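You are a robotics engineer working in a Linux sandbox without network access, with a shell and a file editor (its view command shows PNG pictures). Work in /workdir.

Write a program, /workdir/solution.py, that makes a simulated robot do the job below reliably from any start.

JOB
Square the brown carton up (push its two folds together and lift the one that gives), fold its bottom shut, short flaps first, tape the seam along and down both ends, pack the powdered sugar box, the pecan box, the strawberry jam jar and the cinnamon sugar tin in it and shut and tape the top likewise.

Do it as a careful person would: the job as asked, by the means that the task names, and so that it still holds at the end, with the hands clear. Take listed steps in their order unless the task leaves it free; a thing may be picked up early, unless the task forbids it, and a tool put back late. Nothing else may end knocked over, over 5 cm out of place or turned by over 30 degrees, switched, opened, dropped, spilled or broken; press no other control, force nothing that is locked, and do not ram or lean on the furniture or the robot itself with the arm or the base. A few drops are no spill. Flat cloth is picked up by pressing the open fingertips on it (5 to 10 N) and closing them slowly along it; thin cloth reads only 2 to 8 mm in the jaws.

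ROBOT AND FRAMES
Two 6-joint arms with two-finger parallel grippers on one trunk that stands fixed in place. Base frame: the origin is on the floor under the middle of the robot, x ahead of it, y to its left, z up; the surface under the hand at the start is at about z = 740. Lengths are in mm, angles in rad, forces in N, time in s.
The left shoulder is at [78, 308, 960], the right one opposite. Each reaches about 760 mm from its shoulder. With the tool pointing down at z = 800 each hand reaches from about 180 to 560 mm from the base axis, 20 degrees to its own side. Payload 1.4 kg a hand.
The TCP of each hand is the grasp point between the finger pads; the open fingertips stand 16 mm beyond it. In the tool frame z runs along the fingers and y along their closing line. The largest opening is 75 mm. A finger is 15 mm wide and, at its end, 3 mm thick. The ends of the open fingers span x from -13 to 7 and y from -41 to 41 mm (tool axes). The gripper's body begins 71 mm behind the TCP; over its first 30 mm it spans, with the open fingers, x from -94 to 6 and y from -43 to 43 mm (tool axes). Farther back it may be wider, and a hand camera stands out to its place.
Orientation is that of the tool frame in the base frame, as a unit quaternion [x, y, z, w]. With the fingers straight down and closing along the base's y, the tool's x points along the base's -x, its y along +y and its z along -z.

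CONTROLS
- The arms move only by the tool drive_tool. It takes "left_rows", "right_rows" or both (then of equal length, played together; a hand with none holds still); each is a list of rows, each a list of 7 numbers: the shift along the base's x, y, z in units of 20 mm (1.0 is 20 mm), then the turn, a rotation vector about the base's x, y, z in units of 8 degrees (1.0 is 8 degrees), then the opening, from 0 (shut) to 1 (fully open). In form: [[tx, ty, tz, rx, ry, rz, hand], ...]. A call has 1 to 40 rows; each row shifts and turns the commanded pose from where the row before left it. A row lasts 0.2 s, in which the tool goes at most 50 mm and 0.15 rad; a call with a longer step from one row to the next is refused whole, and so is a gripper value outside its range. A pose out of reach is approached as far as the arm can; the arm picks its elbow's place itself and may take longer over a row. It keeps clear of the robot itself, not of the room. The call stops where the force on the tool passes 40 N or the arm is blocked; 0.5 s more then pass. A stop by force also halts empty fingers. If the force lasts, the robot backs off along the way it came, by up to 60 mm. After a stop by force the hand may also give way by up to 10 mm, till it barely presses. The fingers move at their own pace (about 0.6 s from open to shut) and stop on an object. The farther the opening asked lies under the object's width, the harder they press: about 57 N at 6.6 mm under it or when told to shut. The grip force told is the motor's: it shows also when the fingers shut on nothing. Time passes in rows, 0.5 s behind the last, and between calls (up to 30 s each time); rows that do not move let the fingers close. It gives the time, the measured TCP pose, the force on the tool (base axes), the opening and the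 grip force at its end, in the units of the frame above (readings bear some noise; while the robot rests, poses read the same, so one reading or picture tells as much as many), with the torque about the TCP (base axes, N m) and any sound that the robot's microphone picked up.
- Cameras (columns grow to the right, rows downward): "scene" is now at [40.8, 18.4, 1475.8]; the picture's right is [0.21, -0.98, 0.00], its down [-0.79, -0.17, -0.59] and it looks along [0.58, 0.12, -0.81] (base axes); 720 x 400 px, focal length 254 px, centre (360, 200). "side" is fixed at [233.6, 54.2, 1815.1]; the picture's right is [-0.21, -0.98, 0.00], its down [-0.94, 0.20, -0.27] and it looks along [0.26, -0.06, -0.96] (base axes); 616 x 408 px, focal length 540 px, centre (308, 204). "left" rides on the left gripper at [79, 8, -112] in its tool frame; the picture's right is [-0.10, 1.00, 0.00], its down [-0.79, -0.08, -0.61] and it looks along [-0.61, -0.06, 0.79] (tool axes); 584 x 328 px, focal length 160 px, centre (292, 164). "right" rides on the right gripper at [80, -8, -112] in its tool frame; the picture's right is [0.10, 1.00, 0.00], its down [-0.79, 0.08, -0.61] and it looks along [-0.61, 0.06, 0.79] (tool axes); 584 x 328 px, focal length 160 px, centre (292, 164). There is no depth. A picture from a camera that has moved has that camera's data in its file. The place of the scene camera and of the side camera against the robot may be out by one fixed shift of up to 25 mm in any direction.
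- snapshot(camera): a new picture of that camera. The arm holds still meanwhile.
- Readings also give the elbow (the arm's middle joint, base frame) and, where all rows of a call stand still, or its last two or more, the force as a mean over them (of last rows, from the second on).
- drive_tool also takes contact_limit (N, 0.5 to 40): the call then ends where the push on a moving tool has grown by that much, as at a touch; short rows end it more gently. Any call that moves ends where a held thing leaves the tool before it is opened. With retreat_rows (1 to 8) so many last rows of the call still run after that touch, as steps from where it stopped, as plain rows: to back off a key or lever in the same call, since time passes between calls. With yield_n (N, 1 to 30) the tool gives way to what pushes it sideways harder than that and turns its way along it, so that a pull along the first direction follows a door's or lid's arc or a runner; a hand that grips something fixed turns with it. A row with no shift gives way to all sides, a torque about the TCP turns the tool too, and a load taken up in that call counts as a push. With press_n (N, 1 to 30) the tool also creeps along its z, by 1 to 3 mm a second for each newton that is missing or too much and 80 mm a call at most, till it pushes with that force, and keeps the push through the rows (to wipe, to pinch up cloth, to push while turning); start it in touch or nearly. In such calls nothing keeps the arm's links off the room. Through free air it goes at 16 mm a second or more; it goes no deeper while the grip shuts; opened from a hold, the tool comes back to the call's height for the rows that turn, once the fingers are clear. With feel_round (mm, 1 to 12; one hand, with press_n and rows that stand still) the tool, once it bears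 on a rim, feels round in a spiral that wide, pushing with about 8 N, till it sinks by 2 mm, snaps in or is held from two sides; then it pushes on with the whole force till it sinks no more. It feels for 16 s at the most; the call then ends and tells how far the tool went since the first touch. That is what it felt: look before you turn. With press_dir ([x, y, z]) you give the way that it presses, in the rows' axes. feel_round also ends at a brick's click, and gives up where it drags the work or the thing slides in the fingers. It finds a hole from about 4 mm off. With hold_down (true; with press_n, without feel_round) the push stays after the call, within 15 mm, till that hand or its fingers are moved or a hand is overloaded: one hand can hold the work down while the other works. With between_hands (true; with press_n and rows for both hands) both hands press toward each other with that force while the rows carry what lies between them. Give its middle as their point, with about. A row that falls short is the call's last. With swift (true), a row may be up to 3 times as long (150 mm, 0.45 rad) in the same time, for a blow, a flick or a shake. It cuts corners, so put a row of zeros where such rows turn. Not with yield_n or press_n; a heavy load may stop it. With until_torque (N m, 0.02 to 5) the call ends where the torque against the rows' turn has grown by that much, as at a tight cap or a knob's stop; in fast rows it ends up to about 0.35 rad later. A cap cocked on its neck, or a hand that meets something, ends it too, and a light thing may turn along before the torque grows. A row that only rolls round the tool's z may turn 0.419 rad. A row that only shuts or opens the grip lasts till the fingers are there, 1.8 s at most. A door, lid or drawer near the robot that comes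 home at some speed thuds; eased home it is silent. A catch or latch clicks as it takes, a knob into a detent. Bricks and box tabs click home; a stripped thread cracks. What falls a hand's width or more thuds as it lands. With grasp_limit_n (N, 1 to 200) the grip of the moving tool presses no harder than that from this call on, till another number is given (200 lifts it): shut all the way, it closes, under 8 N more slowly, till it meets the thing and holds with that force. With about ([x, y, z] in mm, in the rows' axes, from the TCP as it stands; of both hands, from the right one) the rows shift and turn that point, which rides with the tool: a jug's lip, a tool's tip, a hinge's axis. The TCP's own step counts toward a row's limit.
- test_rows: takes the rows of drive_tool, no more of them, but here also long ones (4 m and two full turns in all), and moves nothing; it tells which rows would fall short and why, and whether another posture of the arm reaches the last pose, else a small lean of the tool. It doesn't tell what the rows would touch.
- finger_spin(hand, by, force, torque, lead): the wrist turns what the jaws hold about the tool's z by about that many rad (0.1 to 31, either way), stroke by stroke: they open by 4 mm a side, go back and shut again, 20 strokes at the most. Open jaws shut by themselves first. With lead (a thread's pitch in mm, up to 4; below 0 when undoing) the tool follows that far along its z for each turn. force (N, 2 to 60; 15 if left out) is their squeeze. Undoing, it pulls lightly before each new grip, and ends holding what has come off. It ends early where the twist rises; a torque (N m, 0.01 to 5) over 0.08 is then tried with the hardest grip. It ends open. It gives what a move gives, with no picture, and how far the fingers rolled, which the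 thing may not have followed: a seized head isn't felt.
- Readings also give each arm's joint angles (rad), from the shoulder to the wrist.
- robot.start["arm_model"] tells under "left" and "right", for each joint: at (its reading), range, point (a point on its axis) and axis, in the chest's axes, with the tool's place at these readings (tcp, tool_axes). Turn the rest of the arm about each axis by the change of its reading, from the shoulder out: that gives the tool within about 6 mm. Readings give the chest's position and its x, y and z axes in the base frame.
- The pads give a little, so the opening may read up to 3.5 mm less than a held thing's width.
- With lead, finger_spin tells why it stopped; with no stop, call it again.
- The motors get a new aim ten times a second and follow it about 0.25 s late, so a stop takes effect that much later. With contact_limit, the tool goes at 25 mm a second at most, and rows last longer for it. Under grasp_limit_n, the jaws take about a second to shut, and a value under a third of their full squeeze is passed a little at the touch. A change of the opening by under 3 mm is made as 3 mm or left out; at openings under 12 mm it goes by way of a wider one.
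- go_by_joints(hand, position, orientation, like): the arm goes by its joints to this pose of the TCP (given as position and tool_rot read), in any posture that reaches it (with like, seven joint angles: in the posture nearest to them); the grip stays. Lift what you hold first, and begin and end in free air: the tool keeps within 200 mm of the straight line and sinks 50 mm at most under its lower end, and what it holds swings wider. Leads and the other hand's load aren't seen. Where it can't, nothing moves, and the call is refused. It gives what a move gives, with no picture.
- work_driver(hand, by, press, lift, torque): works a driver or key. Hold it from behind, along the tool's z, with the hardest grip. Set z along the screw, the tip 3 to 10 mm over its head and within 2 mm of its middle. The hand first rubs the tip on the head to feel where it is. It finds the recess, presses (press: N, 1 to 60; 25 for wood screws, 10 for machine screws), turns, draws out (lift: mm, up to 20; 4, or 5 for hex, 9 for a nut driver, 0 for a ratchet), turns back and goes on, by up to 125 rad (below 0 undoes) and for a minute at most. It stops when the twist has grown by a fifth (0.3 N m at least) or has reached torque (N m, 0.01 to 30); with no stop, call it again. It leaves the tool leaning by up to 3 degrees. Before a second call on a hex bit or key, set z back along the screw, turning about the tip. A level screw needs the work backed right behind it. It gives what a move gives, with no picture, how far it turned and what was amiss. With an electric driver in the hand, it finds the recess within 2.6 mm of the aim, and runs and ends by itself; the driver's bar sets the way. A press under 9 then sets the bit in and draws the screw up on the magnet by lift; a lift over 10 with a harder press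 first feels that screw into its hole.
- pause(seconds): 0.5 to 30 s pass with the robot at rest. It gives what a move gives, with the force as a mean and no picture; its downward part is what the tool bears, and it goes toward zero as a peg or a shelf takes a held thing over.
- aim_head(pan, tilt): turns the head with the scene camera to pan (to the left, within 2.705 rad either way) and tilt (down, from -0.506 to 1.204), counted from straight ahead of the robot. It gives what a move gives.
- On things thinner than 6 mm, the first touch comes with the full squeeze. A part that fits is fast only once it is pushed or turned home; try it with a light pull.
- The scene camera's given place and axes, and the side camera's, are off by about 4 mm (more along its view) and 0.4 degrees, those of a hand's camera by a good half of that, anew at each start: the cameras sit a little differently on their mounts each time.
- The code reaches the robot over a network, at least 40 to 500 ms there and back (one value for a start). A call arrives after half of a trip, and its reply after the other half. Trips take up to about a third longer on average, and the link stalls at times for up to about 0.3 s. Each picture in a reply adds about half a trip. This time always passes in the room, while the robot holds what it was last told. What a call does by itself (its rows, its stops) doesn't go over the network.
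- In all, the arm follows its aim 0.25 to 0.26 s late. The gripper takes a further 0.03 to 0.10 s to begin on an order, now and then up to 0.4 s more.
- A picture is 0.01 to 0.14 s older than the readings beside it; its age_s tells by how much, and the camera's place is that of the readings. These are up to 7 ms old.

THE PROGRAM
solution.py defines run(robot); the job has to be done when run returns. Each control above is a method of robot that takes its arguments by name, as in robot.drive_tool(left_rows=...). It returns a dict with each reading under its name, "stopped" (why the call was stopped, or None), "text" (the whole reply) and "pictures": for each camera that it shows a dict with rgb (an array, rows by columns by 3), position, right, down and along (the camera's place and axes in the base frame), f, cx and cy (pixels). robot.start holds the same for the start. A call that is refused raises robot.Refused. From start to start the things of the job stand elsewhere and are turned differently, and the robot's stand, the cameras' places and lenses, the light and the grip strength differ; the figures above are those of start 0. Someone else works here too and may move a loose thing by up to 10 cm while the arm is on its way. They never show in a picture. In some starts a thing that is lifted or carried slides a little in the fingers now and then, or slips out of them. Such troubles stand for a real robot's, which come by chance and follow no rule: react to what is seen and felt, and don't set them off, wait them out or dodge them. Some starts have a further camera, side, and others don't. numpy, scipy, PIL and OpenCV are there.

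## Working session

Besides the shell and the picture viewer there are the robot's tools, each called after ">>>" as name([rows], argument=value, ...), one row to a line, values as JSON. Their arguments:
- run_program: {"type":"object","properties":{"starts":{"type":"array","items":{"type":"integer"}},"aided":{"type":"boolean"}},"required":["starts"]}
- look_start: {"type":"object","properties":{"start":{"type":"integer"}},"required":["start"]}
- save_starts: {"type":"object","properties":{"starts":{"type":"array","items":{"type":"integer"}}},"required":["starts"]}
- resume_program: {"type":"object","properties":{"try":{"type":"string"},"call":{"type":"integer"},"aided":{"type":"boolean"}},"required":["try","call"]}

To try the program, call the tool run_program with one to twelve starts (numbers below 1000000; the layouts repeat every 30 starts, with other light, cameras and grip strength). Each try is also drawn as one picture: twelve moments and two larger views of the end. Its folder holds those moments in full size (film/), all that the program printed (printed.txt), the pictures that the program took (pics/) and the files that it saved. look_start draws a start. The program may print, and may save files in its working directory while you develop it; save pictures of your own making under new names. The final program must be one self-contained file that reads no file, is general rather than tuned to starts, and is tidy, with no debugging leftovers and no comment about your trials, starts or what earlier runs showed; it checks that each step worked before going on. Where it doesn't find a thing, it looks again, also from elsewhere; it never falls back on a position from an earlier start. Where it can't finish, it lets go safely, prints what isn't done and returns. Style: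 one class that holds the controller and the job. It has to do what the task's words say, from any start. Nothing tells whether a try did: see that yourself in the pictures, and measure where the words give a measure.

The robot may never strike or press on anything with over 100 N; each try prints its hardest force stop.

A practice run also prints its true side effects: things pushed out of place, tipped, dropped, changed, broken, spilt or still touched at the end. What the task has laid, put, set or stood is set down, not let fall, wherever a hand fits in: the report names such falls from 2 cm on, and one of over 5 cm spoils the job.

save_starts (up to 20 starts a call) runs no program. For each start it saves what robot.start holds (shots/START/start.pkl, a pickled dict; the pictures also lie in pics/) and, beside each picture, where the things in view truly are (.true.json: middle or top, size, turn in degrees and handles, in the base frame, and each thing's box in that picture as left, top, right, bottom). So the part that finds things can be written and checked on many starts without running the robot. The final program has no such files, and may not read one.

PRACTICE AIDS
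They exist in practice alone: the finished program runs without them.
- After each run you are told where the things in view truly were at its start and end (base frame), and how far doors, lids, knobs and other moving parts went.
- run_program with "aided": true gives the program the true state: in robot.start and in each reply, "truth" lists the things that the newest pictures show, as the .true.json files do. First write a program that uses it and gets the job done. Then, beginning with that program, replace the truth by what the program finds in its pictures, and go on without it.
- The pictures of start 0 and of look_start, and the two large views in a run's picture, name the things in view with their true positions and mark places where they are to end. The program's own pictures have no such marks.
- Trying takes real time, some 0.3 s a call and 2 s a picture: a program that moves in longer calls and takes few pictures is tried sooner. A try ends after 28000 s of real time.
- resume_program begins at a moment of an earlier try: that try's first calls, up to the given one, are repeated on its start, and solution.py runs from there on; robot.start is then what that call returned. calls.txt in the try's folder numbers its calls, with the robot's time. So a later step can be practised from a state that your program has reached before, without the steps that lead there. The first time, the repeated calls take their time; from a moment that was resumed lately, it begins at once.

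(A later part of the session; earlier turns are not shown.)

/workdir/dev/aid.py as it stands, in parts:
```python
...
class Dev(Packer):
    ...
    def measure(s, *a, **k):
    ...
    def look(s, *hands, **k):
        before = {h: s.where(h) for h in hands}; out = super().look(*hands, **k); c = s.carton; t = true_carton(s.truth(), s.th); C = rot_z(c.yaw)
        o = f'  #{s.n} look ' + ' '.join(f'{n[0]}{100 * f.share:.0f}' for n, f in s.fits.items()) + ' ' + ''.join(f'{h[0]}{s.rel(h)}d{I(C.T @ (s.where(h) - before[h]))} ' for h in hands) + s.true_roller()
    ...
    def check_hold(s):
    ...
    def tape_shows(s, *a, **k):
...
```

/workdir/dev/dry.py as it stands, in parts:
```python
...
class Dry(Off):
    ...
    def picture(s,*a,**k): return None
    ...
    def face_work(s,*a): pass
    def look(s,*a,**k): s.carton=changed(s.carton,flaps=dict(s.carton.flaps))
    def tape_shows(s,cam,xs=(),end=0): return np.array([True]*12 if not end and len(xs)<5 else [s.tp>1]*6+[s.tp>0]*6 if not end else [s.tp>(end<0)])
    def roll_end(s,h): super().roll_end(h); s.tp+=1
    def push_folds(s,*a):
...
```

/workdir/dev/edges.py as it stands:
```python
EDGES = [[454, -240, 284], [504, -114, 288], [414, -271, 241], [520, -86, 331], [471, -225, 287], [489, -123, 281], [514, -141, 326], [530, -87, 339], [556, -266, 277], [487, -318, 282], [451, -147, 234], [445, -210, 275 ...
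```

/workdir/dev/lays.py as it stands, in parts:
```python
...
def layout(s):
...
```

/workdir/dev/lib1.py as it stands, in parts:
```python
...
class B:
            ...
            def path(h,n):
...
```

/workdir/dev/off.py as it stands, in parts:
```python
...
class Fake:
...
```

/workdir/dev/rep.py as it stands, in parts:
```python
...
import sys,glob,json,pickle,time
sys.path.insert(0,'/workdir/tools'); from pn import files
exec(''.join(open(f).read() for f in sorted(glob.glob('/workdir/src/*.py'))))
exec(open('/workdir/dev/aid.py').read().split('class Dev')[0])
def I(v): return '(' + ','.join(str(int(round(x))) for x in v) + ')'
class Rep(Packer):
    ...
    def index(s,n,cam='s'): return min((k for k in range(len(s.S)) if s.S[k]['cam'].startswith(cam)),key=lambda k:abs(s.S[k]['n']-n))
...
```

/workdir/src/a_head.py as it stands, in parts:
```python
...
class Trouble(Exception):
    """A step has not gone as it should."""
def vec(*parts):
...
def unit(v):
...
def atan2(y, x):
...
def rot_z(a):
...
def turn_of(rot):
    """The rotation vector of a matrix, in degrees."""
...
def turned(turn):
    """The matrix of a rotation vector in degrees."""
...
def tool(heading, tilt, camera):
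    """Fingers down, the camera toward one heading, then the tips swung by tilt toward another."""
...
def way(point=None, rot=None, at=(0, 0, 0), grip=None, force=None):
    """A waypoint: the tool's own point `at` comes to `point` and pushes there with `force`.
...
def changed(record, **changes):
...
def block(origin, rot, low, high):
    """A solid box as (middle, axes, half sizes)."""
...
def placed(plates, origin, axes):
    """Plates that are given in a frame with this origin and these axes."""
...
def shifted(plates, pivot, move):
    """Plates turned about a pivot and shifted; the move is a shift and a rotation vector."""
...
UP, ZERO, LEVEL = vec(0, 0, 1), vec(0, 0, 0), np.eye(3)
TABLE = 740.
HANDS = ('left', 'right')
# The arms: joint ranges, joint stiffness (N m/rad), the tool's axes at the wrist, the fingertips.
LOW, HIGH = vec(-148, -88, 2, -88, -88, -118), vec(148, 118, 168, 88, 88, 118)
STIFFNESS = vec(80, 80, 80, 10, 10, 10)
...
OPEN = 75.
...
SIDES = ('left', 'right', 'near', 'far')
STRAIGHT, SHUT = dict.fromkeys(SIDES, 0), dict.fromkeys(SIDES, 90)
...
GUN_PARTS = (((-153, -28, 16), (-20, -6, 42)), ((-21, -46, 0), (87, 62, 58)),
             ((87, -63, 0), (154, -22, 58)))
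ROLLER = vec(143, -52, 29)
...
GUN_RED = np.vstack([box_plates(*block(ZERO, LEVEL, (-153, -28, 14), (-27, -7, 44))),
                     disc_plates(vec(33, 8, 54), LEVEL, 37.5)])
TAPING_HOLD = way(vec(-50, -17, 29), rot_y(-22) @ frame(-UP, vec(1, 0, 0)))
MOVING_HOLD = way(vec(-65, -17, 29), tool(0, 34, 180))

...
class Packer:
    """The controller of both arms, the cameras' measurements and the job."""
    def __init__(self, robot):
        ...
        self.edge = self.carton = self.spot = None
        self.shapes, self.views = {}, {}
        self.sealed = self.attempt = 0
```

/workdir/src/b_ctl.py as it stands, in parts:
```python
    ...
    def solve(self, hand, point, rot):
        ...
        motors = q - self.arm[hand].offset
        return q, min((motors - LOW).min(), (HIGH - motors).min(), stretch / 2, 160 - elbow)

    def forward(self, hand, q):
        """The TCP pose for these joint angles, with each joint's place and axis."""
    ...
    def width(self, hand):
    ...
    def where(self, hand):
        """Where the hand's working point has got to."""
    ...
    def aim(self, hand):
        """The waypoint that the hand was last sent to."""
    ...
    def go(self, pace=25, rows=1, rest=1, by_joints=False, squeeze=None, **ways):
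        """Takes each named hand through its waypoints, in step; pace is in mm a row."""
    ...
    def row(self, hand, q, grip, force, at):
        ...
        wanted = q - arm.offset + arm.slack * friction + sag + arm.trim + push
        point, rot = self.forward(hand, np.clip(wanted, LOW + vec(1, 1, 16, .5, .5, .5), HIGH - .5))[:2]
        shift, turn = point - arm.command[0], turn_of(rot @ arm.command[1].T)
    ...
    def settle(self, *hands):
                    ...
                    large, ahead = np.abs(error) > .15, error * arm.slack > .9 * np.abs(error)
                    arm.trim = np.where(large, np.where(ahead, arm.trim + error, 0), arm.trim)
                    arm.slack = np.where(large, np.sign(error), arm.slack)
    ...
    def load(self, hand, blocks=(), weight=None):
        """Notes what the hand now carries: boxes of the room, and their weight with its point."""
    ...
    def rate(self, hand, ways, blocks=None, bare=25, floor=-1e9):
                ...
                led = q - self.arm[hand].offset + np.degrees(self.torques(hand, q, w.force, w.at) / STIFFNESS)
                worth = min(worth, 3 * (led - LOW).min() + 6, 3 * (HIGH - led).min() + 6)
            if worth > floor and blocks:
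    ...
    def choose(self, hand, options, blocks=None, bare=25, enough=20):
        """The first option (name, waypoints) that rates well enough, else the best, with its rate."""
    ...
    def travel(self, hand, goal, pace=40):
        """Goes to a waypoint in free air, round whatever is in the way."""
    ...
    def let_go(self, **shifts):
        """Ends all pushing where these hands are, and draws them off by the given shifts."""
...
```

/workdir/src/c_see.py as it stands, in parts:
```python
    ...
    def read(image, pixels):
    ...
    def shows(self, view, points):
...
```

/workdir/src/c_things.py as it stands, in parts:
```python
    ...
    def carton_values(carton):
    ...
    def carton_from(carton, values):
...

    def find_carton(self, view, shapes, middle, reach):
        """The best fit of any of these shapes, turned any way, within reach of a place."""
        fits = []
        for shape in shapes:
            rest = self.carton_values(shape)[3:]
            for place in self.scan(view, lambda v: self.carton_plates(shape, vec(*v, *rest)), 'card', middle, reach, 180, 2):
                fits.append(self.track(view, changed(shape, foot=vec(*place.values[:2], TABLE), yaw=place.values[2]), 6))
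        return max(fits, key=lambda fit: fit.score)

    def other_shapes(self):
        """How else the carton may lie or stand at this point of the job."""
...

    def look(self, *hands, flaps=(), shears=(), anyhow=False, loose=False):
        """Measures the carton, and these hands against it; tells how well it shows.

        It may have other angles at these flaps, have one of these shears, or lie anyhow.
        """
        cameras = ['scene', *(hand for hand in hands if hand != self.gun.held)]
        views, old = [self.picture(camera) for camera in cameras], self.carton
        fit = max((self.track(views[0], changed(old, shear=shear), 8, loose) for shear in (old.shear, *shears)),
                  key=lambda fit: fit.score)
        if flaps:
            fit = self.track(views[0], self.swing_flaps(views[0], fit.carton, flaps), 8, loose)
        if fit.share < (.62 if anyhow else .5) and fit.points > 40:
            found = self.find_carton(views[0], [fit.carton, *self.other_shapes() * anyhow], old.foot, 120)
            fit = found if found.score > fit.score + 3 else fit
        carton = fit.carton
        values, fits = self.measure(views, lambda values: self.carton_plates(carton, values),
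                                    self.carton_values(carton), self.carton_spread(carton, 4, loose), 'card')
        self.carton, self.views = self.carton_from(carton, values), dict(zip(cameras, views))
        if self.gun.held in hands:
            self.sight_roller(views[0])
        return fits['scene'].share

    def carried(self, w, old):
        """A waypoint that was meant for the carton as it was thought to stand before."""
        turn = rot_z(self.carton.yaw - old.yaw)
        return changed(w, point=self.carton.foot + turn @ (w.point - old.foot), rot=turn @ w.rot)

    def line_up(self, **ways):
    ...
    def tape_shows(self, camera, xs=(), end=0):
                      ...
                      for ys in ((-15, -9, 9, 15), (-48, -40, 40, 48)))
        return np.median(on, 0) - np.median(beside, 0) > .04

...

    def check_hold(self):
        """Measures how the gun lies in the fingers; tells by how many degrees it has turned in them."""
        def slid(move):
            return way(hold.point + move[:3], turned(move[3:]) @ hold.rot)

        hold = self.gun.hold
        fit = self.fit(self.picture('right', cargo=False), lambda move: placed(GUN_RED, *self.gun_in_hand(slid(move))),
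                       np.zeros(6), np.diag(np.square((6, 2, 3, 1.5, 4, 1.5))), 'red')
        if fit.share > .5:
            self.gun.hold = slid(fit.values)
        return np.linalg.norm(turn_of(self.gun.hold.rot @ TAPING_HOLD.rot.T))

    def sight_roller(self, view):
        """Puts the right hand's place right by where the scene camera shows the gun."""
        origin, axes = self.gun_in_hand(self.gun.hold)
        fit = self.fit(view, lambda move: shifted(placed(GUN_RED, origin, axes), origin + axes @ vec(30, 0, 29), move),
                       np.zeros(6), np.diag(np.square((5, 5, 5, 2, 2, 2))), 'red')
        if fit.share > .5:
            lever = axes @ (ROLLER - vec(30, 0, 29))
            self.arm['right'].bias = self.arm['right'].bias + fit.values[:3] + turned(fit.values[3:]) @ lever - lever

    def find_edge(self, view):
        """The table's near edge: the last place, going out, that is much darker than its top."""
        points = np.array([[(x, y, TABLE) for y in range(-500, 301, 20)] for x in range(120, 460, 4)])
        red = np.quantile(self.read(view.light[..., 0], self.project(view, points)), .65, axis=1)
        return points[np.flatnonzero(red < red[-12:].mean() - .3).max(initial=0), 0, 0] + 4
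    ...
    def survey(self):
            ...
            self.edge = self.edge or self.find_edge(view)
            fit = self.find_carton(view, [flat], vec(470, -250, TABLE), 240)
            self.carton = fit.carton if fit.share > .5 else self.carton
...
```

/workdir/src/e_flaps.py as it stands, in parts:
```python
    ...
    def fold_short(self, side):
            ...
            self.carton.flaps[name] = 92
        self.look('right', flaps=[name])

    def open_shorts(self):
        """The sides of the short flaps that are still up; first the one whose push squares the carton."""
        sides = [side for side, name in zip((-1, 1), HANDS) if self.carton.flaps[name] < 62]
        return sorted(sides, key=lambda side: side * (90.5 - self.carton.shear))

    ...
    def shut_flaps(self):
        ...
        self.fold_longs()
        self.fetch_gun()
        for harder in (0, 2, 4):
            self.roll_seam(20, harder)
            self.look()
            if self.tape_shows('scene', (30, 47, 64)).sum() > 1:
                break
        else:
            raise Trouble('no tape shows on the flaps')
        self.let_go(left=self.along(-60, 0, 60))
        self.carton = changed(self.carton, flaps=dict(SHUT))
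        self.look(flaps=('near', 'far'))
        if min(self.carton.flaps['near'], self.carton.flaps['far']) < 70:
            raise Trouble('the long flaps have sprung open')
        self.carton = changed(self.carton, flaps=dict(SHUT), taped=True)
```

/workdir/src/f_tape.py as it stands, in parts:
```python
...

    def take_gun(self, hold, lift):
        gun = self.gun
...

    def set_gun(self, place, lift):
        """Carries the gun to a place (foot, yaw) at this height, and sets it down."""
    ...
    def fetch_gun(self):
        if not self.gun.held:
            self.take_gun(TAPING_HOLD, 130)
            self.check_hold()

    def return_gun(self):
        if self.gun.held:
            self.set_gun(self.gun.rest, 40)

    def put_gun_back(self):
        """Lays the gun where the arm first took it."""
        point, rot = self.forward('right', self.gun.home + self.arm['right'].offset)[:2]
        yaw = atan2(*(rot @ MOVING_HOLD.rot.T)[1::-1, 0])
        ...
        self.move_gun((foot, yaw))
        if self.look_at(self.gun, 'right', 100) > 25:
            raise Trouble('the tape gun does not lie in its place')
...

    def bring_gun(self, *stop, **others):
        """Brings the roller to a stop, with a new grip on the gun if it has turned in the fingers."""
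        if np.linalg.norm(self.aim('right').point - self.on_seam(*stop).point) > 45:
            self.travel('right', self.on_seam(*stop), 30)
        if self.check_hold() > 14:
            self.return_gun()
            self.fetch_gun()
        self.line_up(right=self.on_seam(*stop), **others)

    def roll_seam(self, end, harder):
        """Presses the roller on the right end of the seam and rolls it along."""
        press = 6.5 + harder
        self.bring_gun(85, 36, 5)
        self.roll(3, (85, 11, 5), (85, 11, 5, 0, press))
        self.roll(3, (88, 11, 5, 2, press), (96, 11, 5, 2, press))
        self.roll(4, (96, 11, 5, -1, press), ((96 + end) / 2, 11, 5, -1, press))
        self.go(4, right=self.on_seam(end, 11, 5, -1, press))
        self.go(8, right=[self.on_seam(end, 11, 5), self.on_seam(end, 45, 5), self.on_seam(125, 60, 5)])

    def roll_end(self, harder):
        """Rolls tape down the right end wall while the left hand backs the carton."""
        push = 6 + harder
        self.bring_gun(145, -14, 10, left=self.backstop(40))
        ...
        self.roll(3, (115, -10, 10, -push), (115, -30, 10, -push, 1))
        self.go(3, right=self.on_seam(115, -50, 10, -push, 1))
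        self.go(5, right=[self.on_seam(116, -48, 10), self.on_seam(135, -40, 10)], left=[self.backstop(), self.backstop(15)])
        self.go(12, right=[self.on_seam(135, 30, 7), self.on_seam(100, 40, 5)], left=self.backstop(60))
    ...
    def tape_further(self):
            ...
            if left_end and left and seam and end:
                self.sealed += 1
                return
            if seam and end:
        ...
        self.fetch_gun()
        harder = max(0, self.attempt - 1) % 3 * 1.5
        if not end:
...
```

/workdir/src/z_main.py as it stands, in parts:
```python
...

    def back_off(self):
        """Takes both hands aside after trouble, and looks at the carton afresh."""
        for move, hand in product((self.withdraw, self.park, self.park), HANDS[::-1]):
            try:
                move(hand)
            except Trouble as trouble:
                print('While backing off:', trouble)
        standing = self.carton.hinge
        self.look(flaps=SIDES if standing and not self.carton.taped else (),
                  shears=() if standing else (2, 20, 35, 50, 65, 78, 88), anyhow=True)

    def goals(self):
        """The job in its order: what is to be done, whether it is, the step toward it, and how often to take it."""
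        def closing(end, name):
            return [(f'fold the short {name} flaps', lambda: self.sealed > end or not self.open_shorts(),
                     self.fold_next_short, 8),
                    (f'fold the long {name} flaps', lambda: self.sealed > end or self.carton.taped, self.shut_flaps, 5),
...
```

```bash
cd /workdir; python3 - <<'E'
import re
p='src/c_things.py'; s=open(p).read()
a=s.index('    def find_carton('); b=s.index('    def other_shapes(')
s=s[:a]+'''    def find_carton(self, view, shapes, middle, reach):
        """The best fit of any of these shapes, turned any way, within reach of a place."""
        starts = product(shapes, *[range(-reach, reach + 1, 80)] * 2, (-135, -90, -45, 0))
        rough = [self.track(view, changed(shape, foot=middle + (x, y, 0), yaw=yaw), 40) for shape, x, y, yaw in starts]
        rough.sort(key=lambda fit: (.4 - fit.share) * fit.points)
        return max((self.track(view, fit.carton, 8) for fit in rough[:4]), key=lambda fit: fit.score)

'''+s[b:]
a=s.index('    def look(self'); b=s.index('    def carried(')
s=s[:a]+'''    def look(self, *hands, flaps=(), shears=(), anyhow=False, loose=False):
        """Measures the carton, and these hands against it.

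        It may have other angles at these flaps, have one of these shears, or lie anyhow.
        """
        def best(*fits):
            return max(fits, key=lambda fit: fit.score)

        cameras = ['scene', *(hand for hand in hands if hand != self.gun.held)]
        views, old = [self.picture(camera) for camera in cameras], self.carton
        fit = best(*(self.track(views[0], changed(old, shear=shear), shift, loose)
                     for shear, shift in product((old.shear, *shears), (8, 30))))
        if flaps:
            fit = self.track(views[0], self.swing_flaps(views[0], fit.carton, flaps), 8, loose)
        if anyhow and fit.share < .6:
            fit = best(changed(fit, score=fit.score + 3),
                       self.find_carton(views[0], [fit.carton, *self.other_shapes()], old.foot, 80))
        if fit.share < .42 and fit.points > 40:
            raise Trouble('the carton does not show as it should')
        carton = fit.carton
        values, _ = self.measure(views, lambda values: self.carton_plates(carton, values),
                                 self.carton_values(carton), self.carton_spread(carton, 4, loose), 'card')
        self.carton, self.views = self.carton_from(carton, values), dict(zip(cameras, views))
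        if self.gun.held in hands:
            self.sight_roller(views[0])

'''+s[b:]
s=s.replace("fit = self.find_carton(view, [flat], vec(470, -250, TABLE), 240)","fit = self.find_carton(view, [flat], vec(470, -210, TABLE), 160)")
open(p,'w').write(s)
E
cat > dev/u2.py <<'E'
exec(open('/workdir/dev/off.py').read())
for st in map(int,sys.argv[1:]):
    F=Fake(st); P=Packer(F); P.call=lambda *a,**k: F.start; L=lays.layout(st)
    flat = Record(foot=ZERO, yaw=-90, shear=2, hinge=0, flaps=STRAIGHT, under=STRAIGHT, taped=False)
    t=time.time(); f=P.find_carton(P.picture('scene'),[flat],vec(470,-210,TABLE),160); c=f.carton
    print(st,f.points,round(f.share,2),(c.foot-L['O'])[:2],round(c.yaw-L['Y']),round(time.time()-t),end=' | ',flush=True)
E
(python3 dev/u2.py $(seq 0 14) > /tmp/o1 & python3 dev/u2.py $(seq 15 29) > /tmp/o2; wait); cat /tmp/o1 /tmp/o2
```

```text
0 88 0.69 [6. 4.] 0 10 | 1 37 0.8 [ -97. -141.] 28 6 | 2 72 0.71 [15. -3.] -1 9 | 3 67 0.77 [4. 7.] -1 8 | 4 81 0.7 [14.  3.] -1 9 | 5 94 0.68 [ 8. -0.] 0 9 | 6 65 0.63 [0. 4.] 0 7 | 7 63 0.68 [15. -6.] -1 7 | 8 63 0.61 [ 1. -2.] 0 10 | 9 71 0.65 [ 6. -9.] 0 9 | 10 86 0.61 [13. -4.] 0 8 | 11 86 0.73 [-3. -3.] -1 10 | 12 81 0.63 [-1.  5.] -1 10 | 13 66 0.61 [ -27. -135.] 0 7 | 14 91 0.6 [9. 3.] 0 8 | 15 68 0.74 [15. -1.] -1 10 | 16 55 0.64 [8. 4.] -1 6 | 17 52 0.68 [ 8. -7.] -1 8 | 18 87 0.71 [ 8. -2.] 0 10 | 19 33 0.69 [ -92. -159.] 26 6 | 20 76 0.67 [ 1. -1.] 1 10 | 21 89 0.63 [2. 0.] 1 7 | 22 72 0.61 [-29. -28.] 91 7 | 23 72 0.63 [12. -2.] -1 10 | 24 92 0.67 [2. 2.] 1 10 | 25 88 0.68 [11. -0.] 0 10 | 26 72 0.69 [ 11. -10.] 0 10 | 27 48 0.6 [ 9. -3.] 1 8 | 28 111 0.67 [11.  1.] 0 9 | 29 61 0.61 [-46. -41.] -17 7 | 
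```

```bash
cd /workdir; python3 - <<'E'
p='src/c_things.py'; s=open(p).read()
a=s.index('    def find_carton('); b=s.index('    def other_shapes(')
s=s[:a]+'''    def find_carton(self, view, shapes, middle, reach):
        """The best fit of any of these shapes, turned any way, within reach of a place."""
        rough = []
        for shape in shapes:
            rest = self.carton_values(shape)[3:]
            stand_out = self.scan(view, lambda v: self.carton_plates(shape, vec(*v, *rest)), 'card', middle, reach, 180)
            grid = product(*(at + vec(-80, 0, 80) for at in middle[:2]), (-135, -90, -45, 0))
            for (x, y, yaw), shift in [(place.values, 8) for place in stand_out] + [(place, 40) for place in grid]:
                rough.append(self.track(view, changed(shape, foot=vec(x, y, TABLE), yaw=yaw), shift))
        rough.sort(key=lambda fit: (.4 - fit.share) * fit.points)
        return max((self.track(view, fit.carton, 8) for fit in rough[:4]), key=lambda fit: fit.score)

'''+s[b:]
s=s.replace("vec(470, -210, TABLE), 160)","vec(470, -230, TABLE), 240)").replace("*self.other_shapes()], old.foot, 80))","*self.other_shapes()], old.foot, 140))")
open(p,'w').write(s)
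E
sed -i 's/vec(470,-210,TABLE),160/vec(470,-230,TABLE),240/' dev/u2.py
(python3 dev/u2.py 1 13 19 > /tmp/o1 & python3 dev/u2.py 22 29 0 > /tmp/o2; wait); cat /tmp/o1 /tmp/o2
```

```text
1 37 0.8 [ -97. -141.] 28 3 | 13 91 0.6 [ 6. -1.] -1 3 | 19 49 0.59 [8. 0.] 0 3 | 22 72 0.61 [-29. -28.] 91 4 | 29 61 0.61 [-46. -41.] -17 4 | 0 88 0.69 [6. 4.] 0 2 | 
```

```bash
cd /workdir; grep -l "thud" runs/*/log.txt runs/*/printed.txt 2>/dev/null | tr '\n' ' '; echo; grep -h "thud" runs/0[789]*/log.txt | cut -c1-230 | head -20; grep -c "" /dev/null
```

```text
runs/070_start23/log.txt runs/075_start3/log.txt runs/084_start0/log.txt runs/092_start33/log.txt 
#86 push_folds:13 l(45,-45,64) e[143 -55 66] F[-1 -1 -1] w0 r(40,139,23) e[-166 -30  20] F[2 1 4] w0   >>heard: thud, thud
#93 bend_over:16 r(120,-29,147) e[9 -9 -23] F[6 -4 7] w40 | c 410,414,33 yaw -87 th 25   >>heard: crash, thud, thud, thud, thud
#184 return_gun:8 r(118,-37,589) e[-13 -5 27] F[4 9 -9] w75 | c 413,-210,126 yaw -43 th 88 bB=90 fB=90 lB=90 rB=90  >>heard: thud, thud, thud
#286 travel:bring_gun l(-620,239,253) e(-2,0,3) F(0,0,-1) w0 r(152,15,3) e(7,15,17) F(0,-2,-2) w0 R(422,-54,-71) | c 392,-172,126 yaw -65 th 89   >>heard: thud  >>stopped in row 17 (right hand): the held thing left the tool; the c
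0
```

```bash
cd /workdir; cp -r src src_092; python3 - <<'E'
def sub(p,*pairs):
    s=open('src/'+p).read()
    for a,b in pairs:
        assert s.count(a)==1,(p,a,s.count(a))
        s=s.replace(a,b)
    open('src/'+p,'w').write(s)
open('/workdir/tools/sub.py','w').write('''def sub(p,*pairs):
    p='/workdir/'+(p if '/' in p else 'src/'+p); s=open(p).read()
    for a,b in pairs:
        if isinstance(a,tuple):
            assert s.count(a[0])==1,(p,a,s.count(a[0])); i=s.index(a[0]); j=s.index(a[1],i+1) if a[1] else len(s); s=s[:i]+b+s[j:]
        else:
            assert s.count(a)==1,(p,a,s.count(a)); s=s.replace(a,b)
    open(p,'w').write(s)
''')
E
cat > /tmp/e.py <<'E'
import sys; sys.path.insert(0,'/workdir/tools'); from sub import sub
sub('a_head.py',("MOVING_HOLD = way(vec(-65, -17, 29), tool(0, 34, 180))","MOVING_HOLD = way(vec(-68, -17, 29), tool(0, 42, 180))"),
 ("LOW, HIGH = vec(-148, -88, 2, -88, -88, -118), vec(148, 118, 168, 88, 88, 118)","LOW, HIGH = vec(-148, -88, 17, -88, -88, -118), vec(148, 118, 168, 88, 88, 118)"),
 ("        self.shapes, self.views = {}, {}\n","        self.shapes, self.views, self.folded = {}, {}, []\n"),
 ("return q, min((motors - LOW).min(),","return q, min(np.delete(motors - LOW, 2).min(),"))
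sub('b_ctl.py',("LOW + vec(1, 1, 16, .5, .5, .5), HIGH - .5","LOW + .7, HIGH - .5"),
 ("arm.trim = np.where(large, np.where(ahead, arm.trim + error, 0), arm.trim)","arm.trim = np.where(large, np.where(ahead, np.clip(arm.trim + error, -4, 4), 0), arm.trim)"),
 ("3 * (led - LOW).min() + 6","3 * np.delete(led - LOW, 2).min() + 6"))
sub('c_things.py',
 (("    def check_hold(self):","    def find_edge("),'''    def check_hold(self):
        """Measures how the gun lies in the fingers; tells by how many degrees it has turned in them."""
        def slid(move):
            return way(TAPING_HOLD.point + move[:3], turned(move[3:]) @ TAPING_HOLD.rot)

        hold = self.gun.hold
        start = vec(*(hold.point - TAPING_HOLD.point), *turn_of(hold.rot @ TAPING_HOLD.rot.T)) * (1, 0, 0, 0, 1, 0)
        fit = self.fit(self.picture('right', cargo=False), lambda move: placed(GUN_RED, *self.gun_in_hand(slid(move))),
                       start, np.diag(np.square((6, 2, 3, 1.5, 4, 1.5))), 'red')
        if fit.share > .5:
            self.gun.hold = slid(fit.values)
        return np.linalg.norm(turn_of(self.gun.hold.rot @ TAPING_HOLD.rot.T))

    def sight_roller(self, view):
        """Puts the right hand's place right by where the scene camera shows the gun, across its line of sight."""
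        origin, axes = self.gun_in_hand(self.gun.hold)
        middle, roller = origin + axes @ vec(30, 0, 29), origin + axes @ ROLLER
        fit = self.fit(view, lambda move: shifted(placed(GUN_RED, origin, axes), middle, move),
                       np.zeros(6), np.diag(np.square((5, 5, 5, 2, 2, 2))), 'red')
        if fit.share > .5:
            miss = middle + fit.values[:3] + turned(fit.values[3:]) @ (roller - middle) - roller
            sight = unit(roller - view.place)
            self.arm['right'].bias = self.arm['right'].bias + miss - sight * (miss @ sight)

'''),
 ("return np.median(on, 0) - np.median(beside, 0) > .04","return (np.median(on, 0) - np.median(beside, 0) > .04) & self.shows(view, points)"),
 ("    def carried(self, w, old):",'''    def look_at_flaps(self, **how):
        """Looks at the standing carton with no hand on it: long flaps that stay down are held by tape."""
        self.look(flaps=[name for side, name in zip((-1, 1, 0, 0), SIDES) if side not in self.folded], **how)
        flaps = self.carton.flaps
        taped = min(flaps['near'], flaps['far']) > 72
        self.carton = changed(self.carton, taped=taped, flaps=dict(SHUT) if taped else flaps)

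    def carried(self, w, old):'''))
sub('e_flaps.py',
 ("        self.look('right', flaps=[name])\n","        self.look('right', flaps=[name])\n        if self.carton.flaps[name] > 62:\n            self.folded.append(side)\n"),
 ("        sides = [side for side, name in zip((-1, 1), HANDS) if self.carton.flaps[name] < 62]\n        return sorted(sides, key=","        return sorted({-1, 1} - {*self.folded}, key="),
 (("        self.fetch_gun()\n        for harder",None),'''        for harder in (0, 2, 4):
            self.roll_seam(20, harder)
            self.look()
            if self.tape_shows('scene', (59, 76, 93)).sum() > 1:
                break
        else:
            raise Trouble('no tape shows on the flaps')
        self.let_go(left=self.along(-60, 0, 60))
        self.look_at_flaps()
        if not self.carton.taped:
            raise Trouble('the long flaps have sprung open')
'''))
sub('f_tape.py',
 (("    def take_gun(self","    def set_gun("),'''    def aim_at_gun(self, hold):
        """Sets the hold, turned on the handle as far as the arm needs to reach it; the jaws will turn the gun along."""
        def option(turn):
            self.gun.hold = changed(hold, rot=rot_z(turn) @ hold.rot)
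            return self.gun.hold, [self.on_gun(70, OPEN)]

        self.gun.hold = self.choose('right', map(option, (0, -6, -12, -18, -24)), enough=9)[1]

    def take_gun(self, hold, lift):
        gun = self.gun
        self.aim_at_gun(hold)
        self.travel('right', self.on_gun(70, OPEN))
        self.look_at(gun, 'right', 130)
        self.aim_at_gun(hold)
        self.go(12, right=[self.on_gun(70, OPEN), self.on_gun(40, OPEN)])
        if self.look_at(gun, 'right', 40) > 25:
            raise Trouble('the tape gun has been moved')
        self.go(10, right=[self.on_gun(38, OPEN), self.on_gun(0, OPEN)])
        if gun.home is None:
            gun.home = self.arm['right'].q - self.arm['right'].offset
        self.go(rows=5, right=way(grip=0), squeeze=200)
        if abs(self.width('right') - 22) > 6:
            raise Trouble('the right fingers have missed the tape gun')
        gun.held, gun.hold = 'right', hold
        gun.foot, gun.yaw = self.gun_place(self.aim('right').point, self.aim('right').rot, hold)
        axes = rot_z(gun.yaw)
        self.load('right', [block(gun.foot, axes, *part) for part in GUN_PARTS], (4.5, gun.foot + axes @ vec(20, -5, 25)))
        self.go(12, right=self.on_gun(lift, 0))

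    @staticmethod
    def gun_place(point, rot, hold):
        """Where the gun lies (foot, yaw) when the tool has this pose on it."""
        yaw = atan2(*(rot @ hold.rot.T)[1::-1, 0])
        return vec(*(point - rot_z(yaw) @ hold.point)[:2], TABLE), yaw

'''),
 ("            self.take_gun(TAPING_HOLD, 130)\n            self.check_hold()\n","            self.take_gun(TAPING_HOLD, 130)\n"),
 (("        point, rot = self.forward('right', self.gun.home","        if self.look_at(self.gun, 'right', 100)"),'''        self.move_gun(self.gun_place(*self.forward('right', self.gun.home + self.arm['right'].offset)[:2], MOVING_HOLD))
'''),
 (("    def bring_gun(","    def roll_end("),'''    def bring_gun(self, *stop, **others):
        """Brings the roller to a stop, with a new grip on the gun if it has turned in the fingers."""
        for last in (False, True):
            self.fetch_gun()
            if np.linalg.norm(self.aim('right').point - self.on_seam(*stop).point) > 45:
                self.travel('right', self.on_seam(*stop), 30)
            if self.check_hold() < 14 or last:
                return self.line_up(right=self.on_seam(*stop), **others)
            self.return_gun()

    def roll_seam(self, end, harder):
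        """Presses the roller on the right end of the seam and rolls it along."""
        press = 6.5 + harder
        self.bring_gun(86, 34, 5)
        self.roll(3, (86, 11, 5), (86, 11, 5, 0, press))
        if self.where('right')[2] < TABLE + self.carton.hinge + 6:
            raise Trouble('the roller has slipped off the carton')
        self.roll(4, (86, 11, 5, -1, press), ((86 + end) / 2, 11, 5, -1, press))
        self.go(4, right=self.on_seam(end, 11, 5, -1, press))
        self.go(8, right=[self.on_seam(end, 11, 5), self.on_seam(end, 45, 5), self.on_seam(125, 60, 5)])

'''),
 ("self.on_seam(115, -50, 10, -push, 1))","self.on_seam(115, -46, 10, -push, 1))"),
 ("self.on_seam(116, -48, 10)","self.on_seam(116, -44, 10)"),
 ("                self.sealed += 1\n","                self.sealed, self.folded = self.sealed + 1, []\n"),
 ("        self.fetch_gun()\n        harder =","        harder ="))
sub('z_main.py',
 (("    def back_off(","    def goals("),'''    def back_off(self):
        """Takes both hands aside after trouble, and looks at the carton afresh."""
        def look():
            if self.carton.hinge:
                self.look_at_flaps(anyhow=True)
            else:
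                self.look(shears=(2, 20, 35, 50, 65, 78, 88), anyhow=True)

        for move, *hand in ((self.withdraw, 'right'), (self.withdraw, 'left'), (self.park, 'left'), (self.return_gun,),
                            (self.park, 'right'), (self.park, *HANDS), (look,)):
            try:
                move(*hand)
            except Trouble as trouble:
                print('While backing off:', trouble)

'''))
sub('f_tape.py',("        if self.gun.held:\n            self.set_gun(self.gun.rest, 40)","        if self.gun.held and self.gun.rest:\n            self.set_gun(self.gun.rest, 40)"))
sub('dev/aid.py',("before = {h: s.where(h) for h in hands}; out = super().look(*hands, **k);","before = {h: s.where(h) for h in hands}; out = super().look(*hands, **k); s.nl = 0;"))
E
python3 /tmp/e.py; sed -i "s/s.carton=changed(s.carton,flaps=dict(s.carton.flaps))/s.carton=changed(s.carton,flaps=dict(s.carton.flaps))/" dev/dry.py; python3 dev/dry.py 0 9 3
```

```text
0  take_endsT^.l.room2=-4 take_ends^.l.room2=-6 turn_over^.l.room2=-5 leave_ends^.l.room2=-3 relay^.l.table=2 roll_longT^.l.room2=-0 roll_long^.l.room2=-0
9  skim.l.ik=1 carry.l.ik=1 bend_over.l.ik=2 bring_to_spotT.r.room2=-4 bring_to_spot.r.room2=-4 take_endsT^.l.room2=-4 take_ends^.l.room2=-6 turn_over^.l.room2=-7 leave_ends^.l.room2=-3 relay^.l.room3=-4 roll_longT^.l.room2=2 roll_long^.l.room2=2 bring_to_spotT^.l.ik=-6 bring_to_spot^.l.ik=-6
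3  take_endsT^.l.room2=-4 take_ends^.l.room2=-6 turn_over^.l.room2=-5 leave_ends^.l.room2=-3 relay^.l.table=2 roll_longT^.l.room2=-0 roll_long^.l.room2=-0Traceback (most recent call last):
  File "/tmp/e.py", line 2, in <module>
    sub('a_head.py',("MOVING_HOLD = way(vec(-65, -17, 29), tool(0, 34, 180))","MOVING_HOLD = way(vec(-68, -17, 29), tool(0, 42, 180))"),
    ~~~^^^^^^^^^^^^^^^^^^^^^^^^^^^^^^^^^^^^^^^^^^^^^^^^^^^^^^^^^^^^^^^^^^^^^^^^^^^^^^^^^^^^^^^^^^^^^^^^^^^^^^^^^^^^^^^^^^^^^^^^^^^^^^^^^
     ("LOW, HIGH = vec(-148, -88, 2, -88, -88, -118), vec(148, 118, 168, 88, 88, 118)","LOW, HIGH = vec(-148, -88, 17, -88, -88, -118), vec(148, 118, 168, 88, 88, 118)"),
     ^^^^^^^^^^^^^^^^^^^^^^^^^^^^^^^^^^^^^^^^^^^^^^^^^^^^^^^^^^^^^^^^^^^^^^^^^^^^^^^^^^^^^^^^^^^^^^^^^^^^^^^^^^^^^^^^^^^^^^^^^^^^^^^^^^^^^^^^^^^^^^^^^^^^^^^^^^^^^^^^^^^^^
     ("        self.shapes, self.views = {}, {}\n","        self.shapes, self.views, self.folded = {}, {}, []\n"),
     ^^^^^^^^^^^^^^^^^^^^^^^^^^^^^^^^^^^^^^^^^^^^^^^^^^^^^^^^^^^^^^^^^^^^^^^^^^^^^^^^^^^^^^^^^^^^^^^^^^^^^^^^^^^^^
     ("return q, min((motors - LOW).min(),","return q, min(np.delete(motors - LOW, 2).min(),"))
     ^^^^^^^^^^^^^^^^^^^^^^^^^^^^^^^^^^^^^^^^^^^^^^^^^^^^^^^^^^^^^^^^^^^^^^^^^^^^^^^^^^^^^^^^^^
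  File "/workdir/tools/sub.py", line 7, in sub
    assert s.count(a)==1,(p,a,s.count(a)); s=s.replace(a,b)
           ^^^^^^^^^^^^^
AssertionError: ('/workdir/src/a_head.py', 'return q, min((motors - LOW).min(),', 0)
```

```bash
cd /workdir; python3 - <<'E'
s=open('/tmp/e.py').read()
a=s.index(' ("LOW, HIGH = vec'); b=s.index("sub('c_things.py'")
s=s[:a]+''' ("STIFFNESS = vec(80","LOWEST_AIM = LOW + vec(1, 1, 16, .5, .5, .5)\\nSTIFFNESS = vec(80"),
 ("        self.shapes, self.views = {}, {}\\n","        self.shapes, self.views, self.folded = {}, {}, []\\n"))
sub('b_ctl.py',("LOW + vec(1, 1, 16, .5, .5, .5), HIGH - .5","LOWEST_AIM, HIGH - .5"),("LOW + arm.offset + 1,","LOWEST_AIM + arm.offset + .5,"),
 ("arm.trim = np.where(large, np.where(ahead, arm.trim + error, 0), arm.trim)","arm.trim = np.where(large, np.where(ahead, np.clip(arm.trim + error, -4, 4), 0), arm.trim)"))
'''+s[b:]
open('/tmp/e.py','w').write(s)
E
python3 /tmp/e.py;  python3 dev/dry.py 0 9 3; tools/mk2.sh "stop=None"
```

```text
0  take_endsT^.l.room2=-4 take_ends^.l.room2=-6 turn_over^.l.room2=-5 leave_ends^.l.room2=-3 relay^.l.table=2 roll_longT^.l.room2=-0 roll_long^.l.room2=-0
9  skim.l.ik=1 carry.l.ik=1 bend_over.l.ik=2 bring_to_spotT.r.room2=-4 bring_to_spot.r.room2=-4 take_endsT^.l.room2=-4 take_ends^.l.room2=-6 turn_over^.l.room2=-7 leave_ends^.l.room2=-3 relay^.l.room3=-4 roll_longT^.l.room2=2 roll_long^.l.room2=2 bring_to_spotT^.l.ik=-6 bring_to_spot^.l.ik=-6
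3  take_endsT^.l.room2=-4 take_ends^.l.room2=-6 turn_over^.l.room2=-5 leave_ends^.l.room2=-3 relay^.l.table=2 roll_longT^.l.room2=-0 roll_long^.l.room2=-0
```

```bash
cd /workdir; tools/mk2.sh "bad=3"
```

```text
(no output)
```

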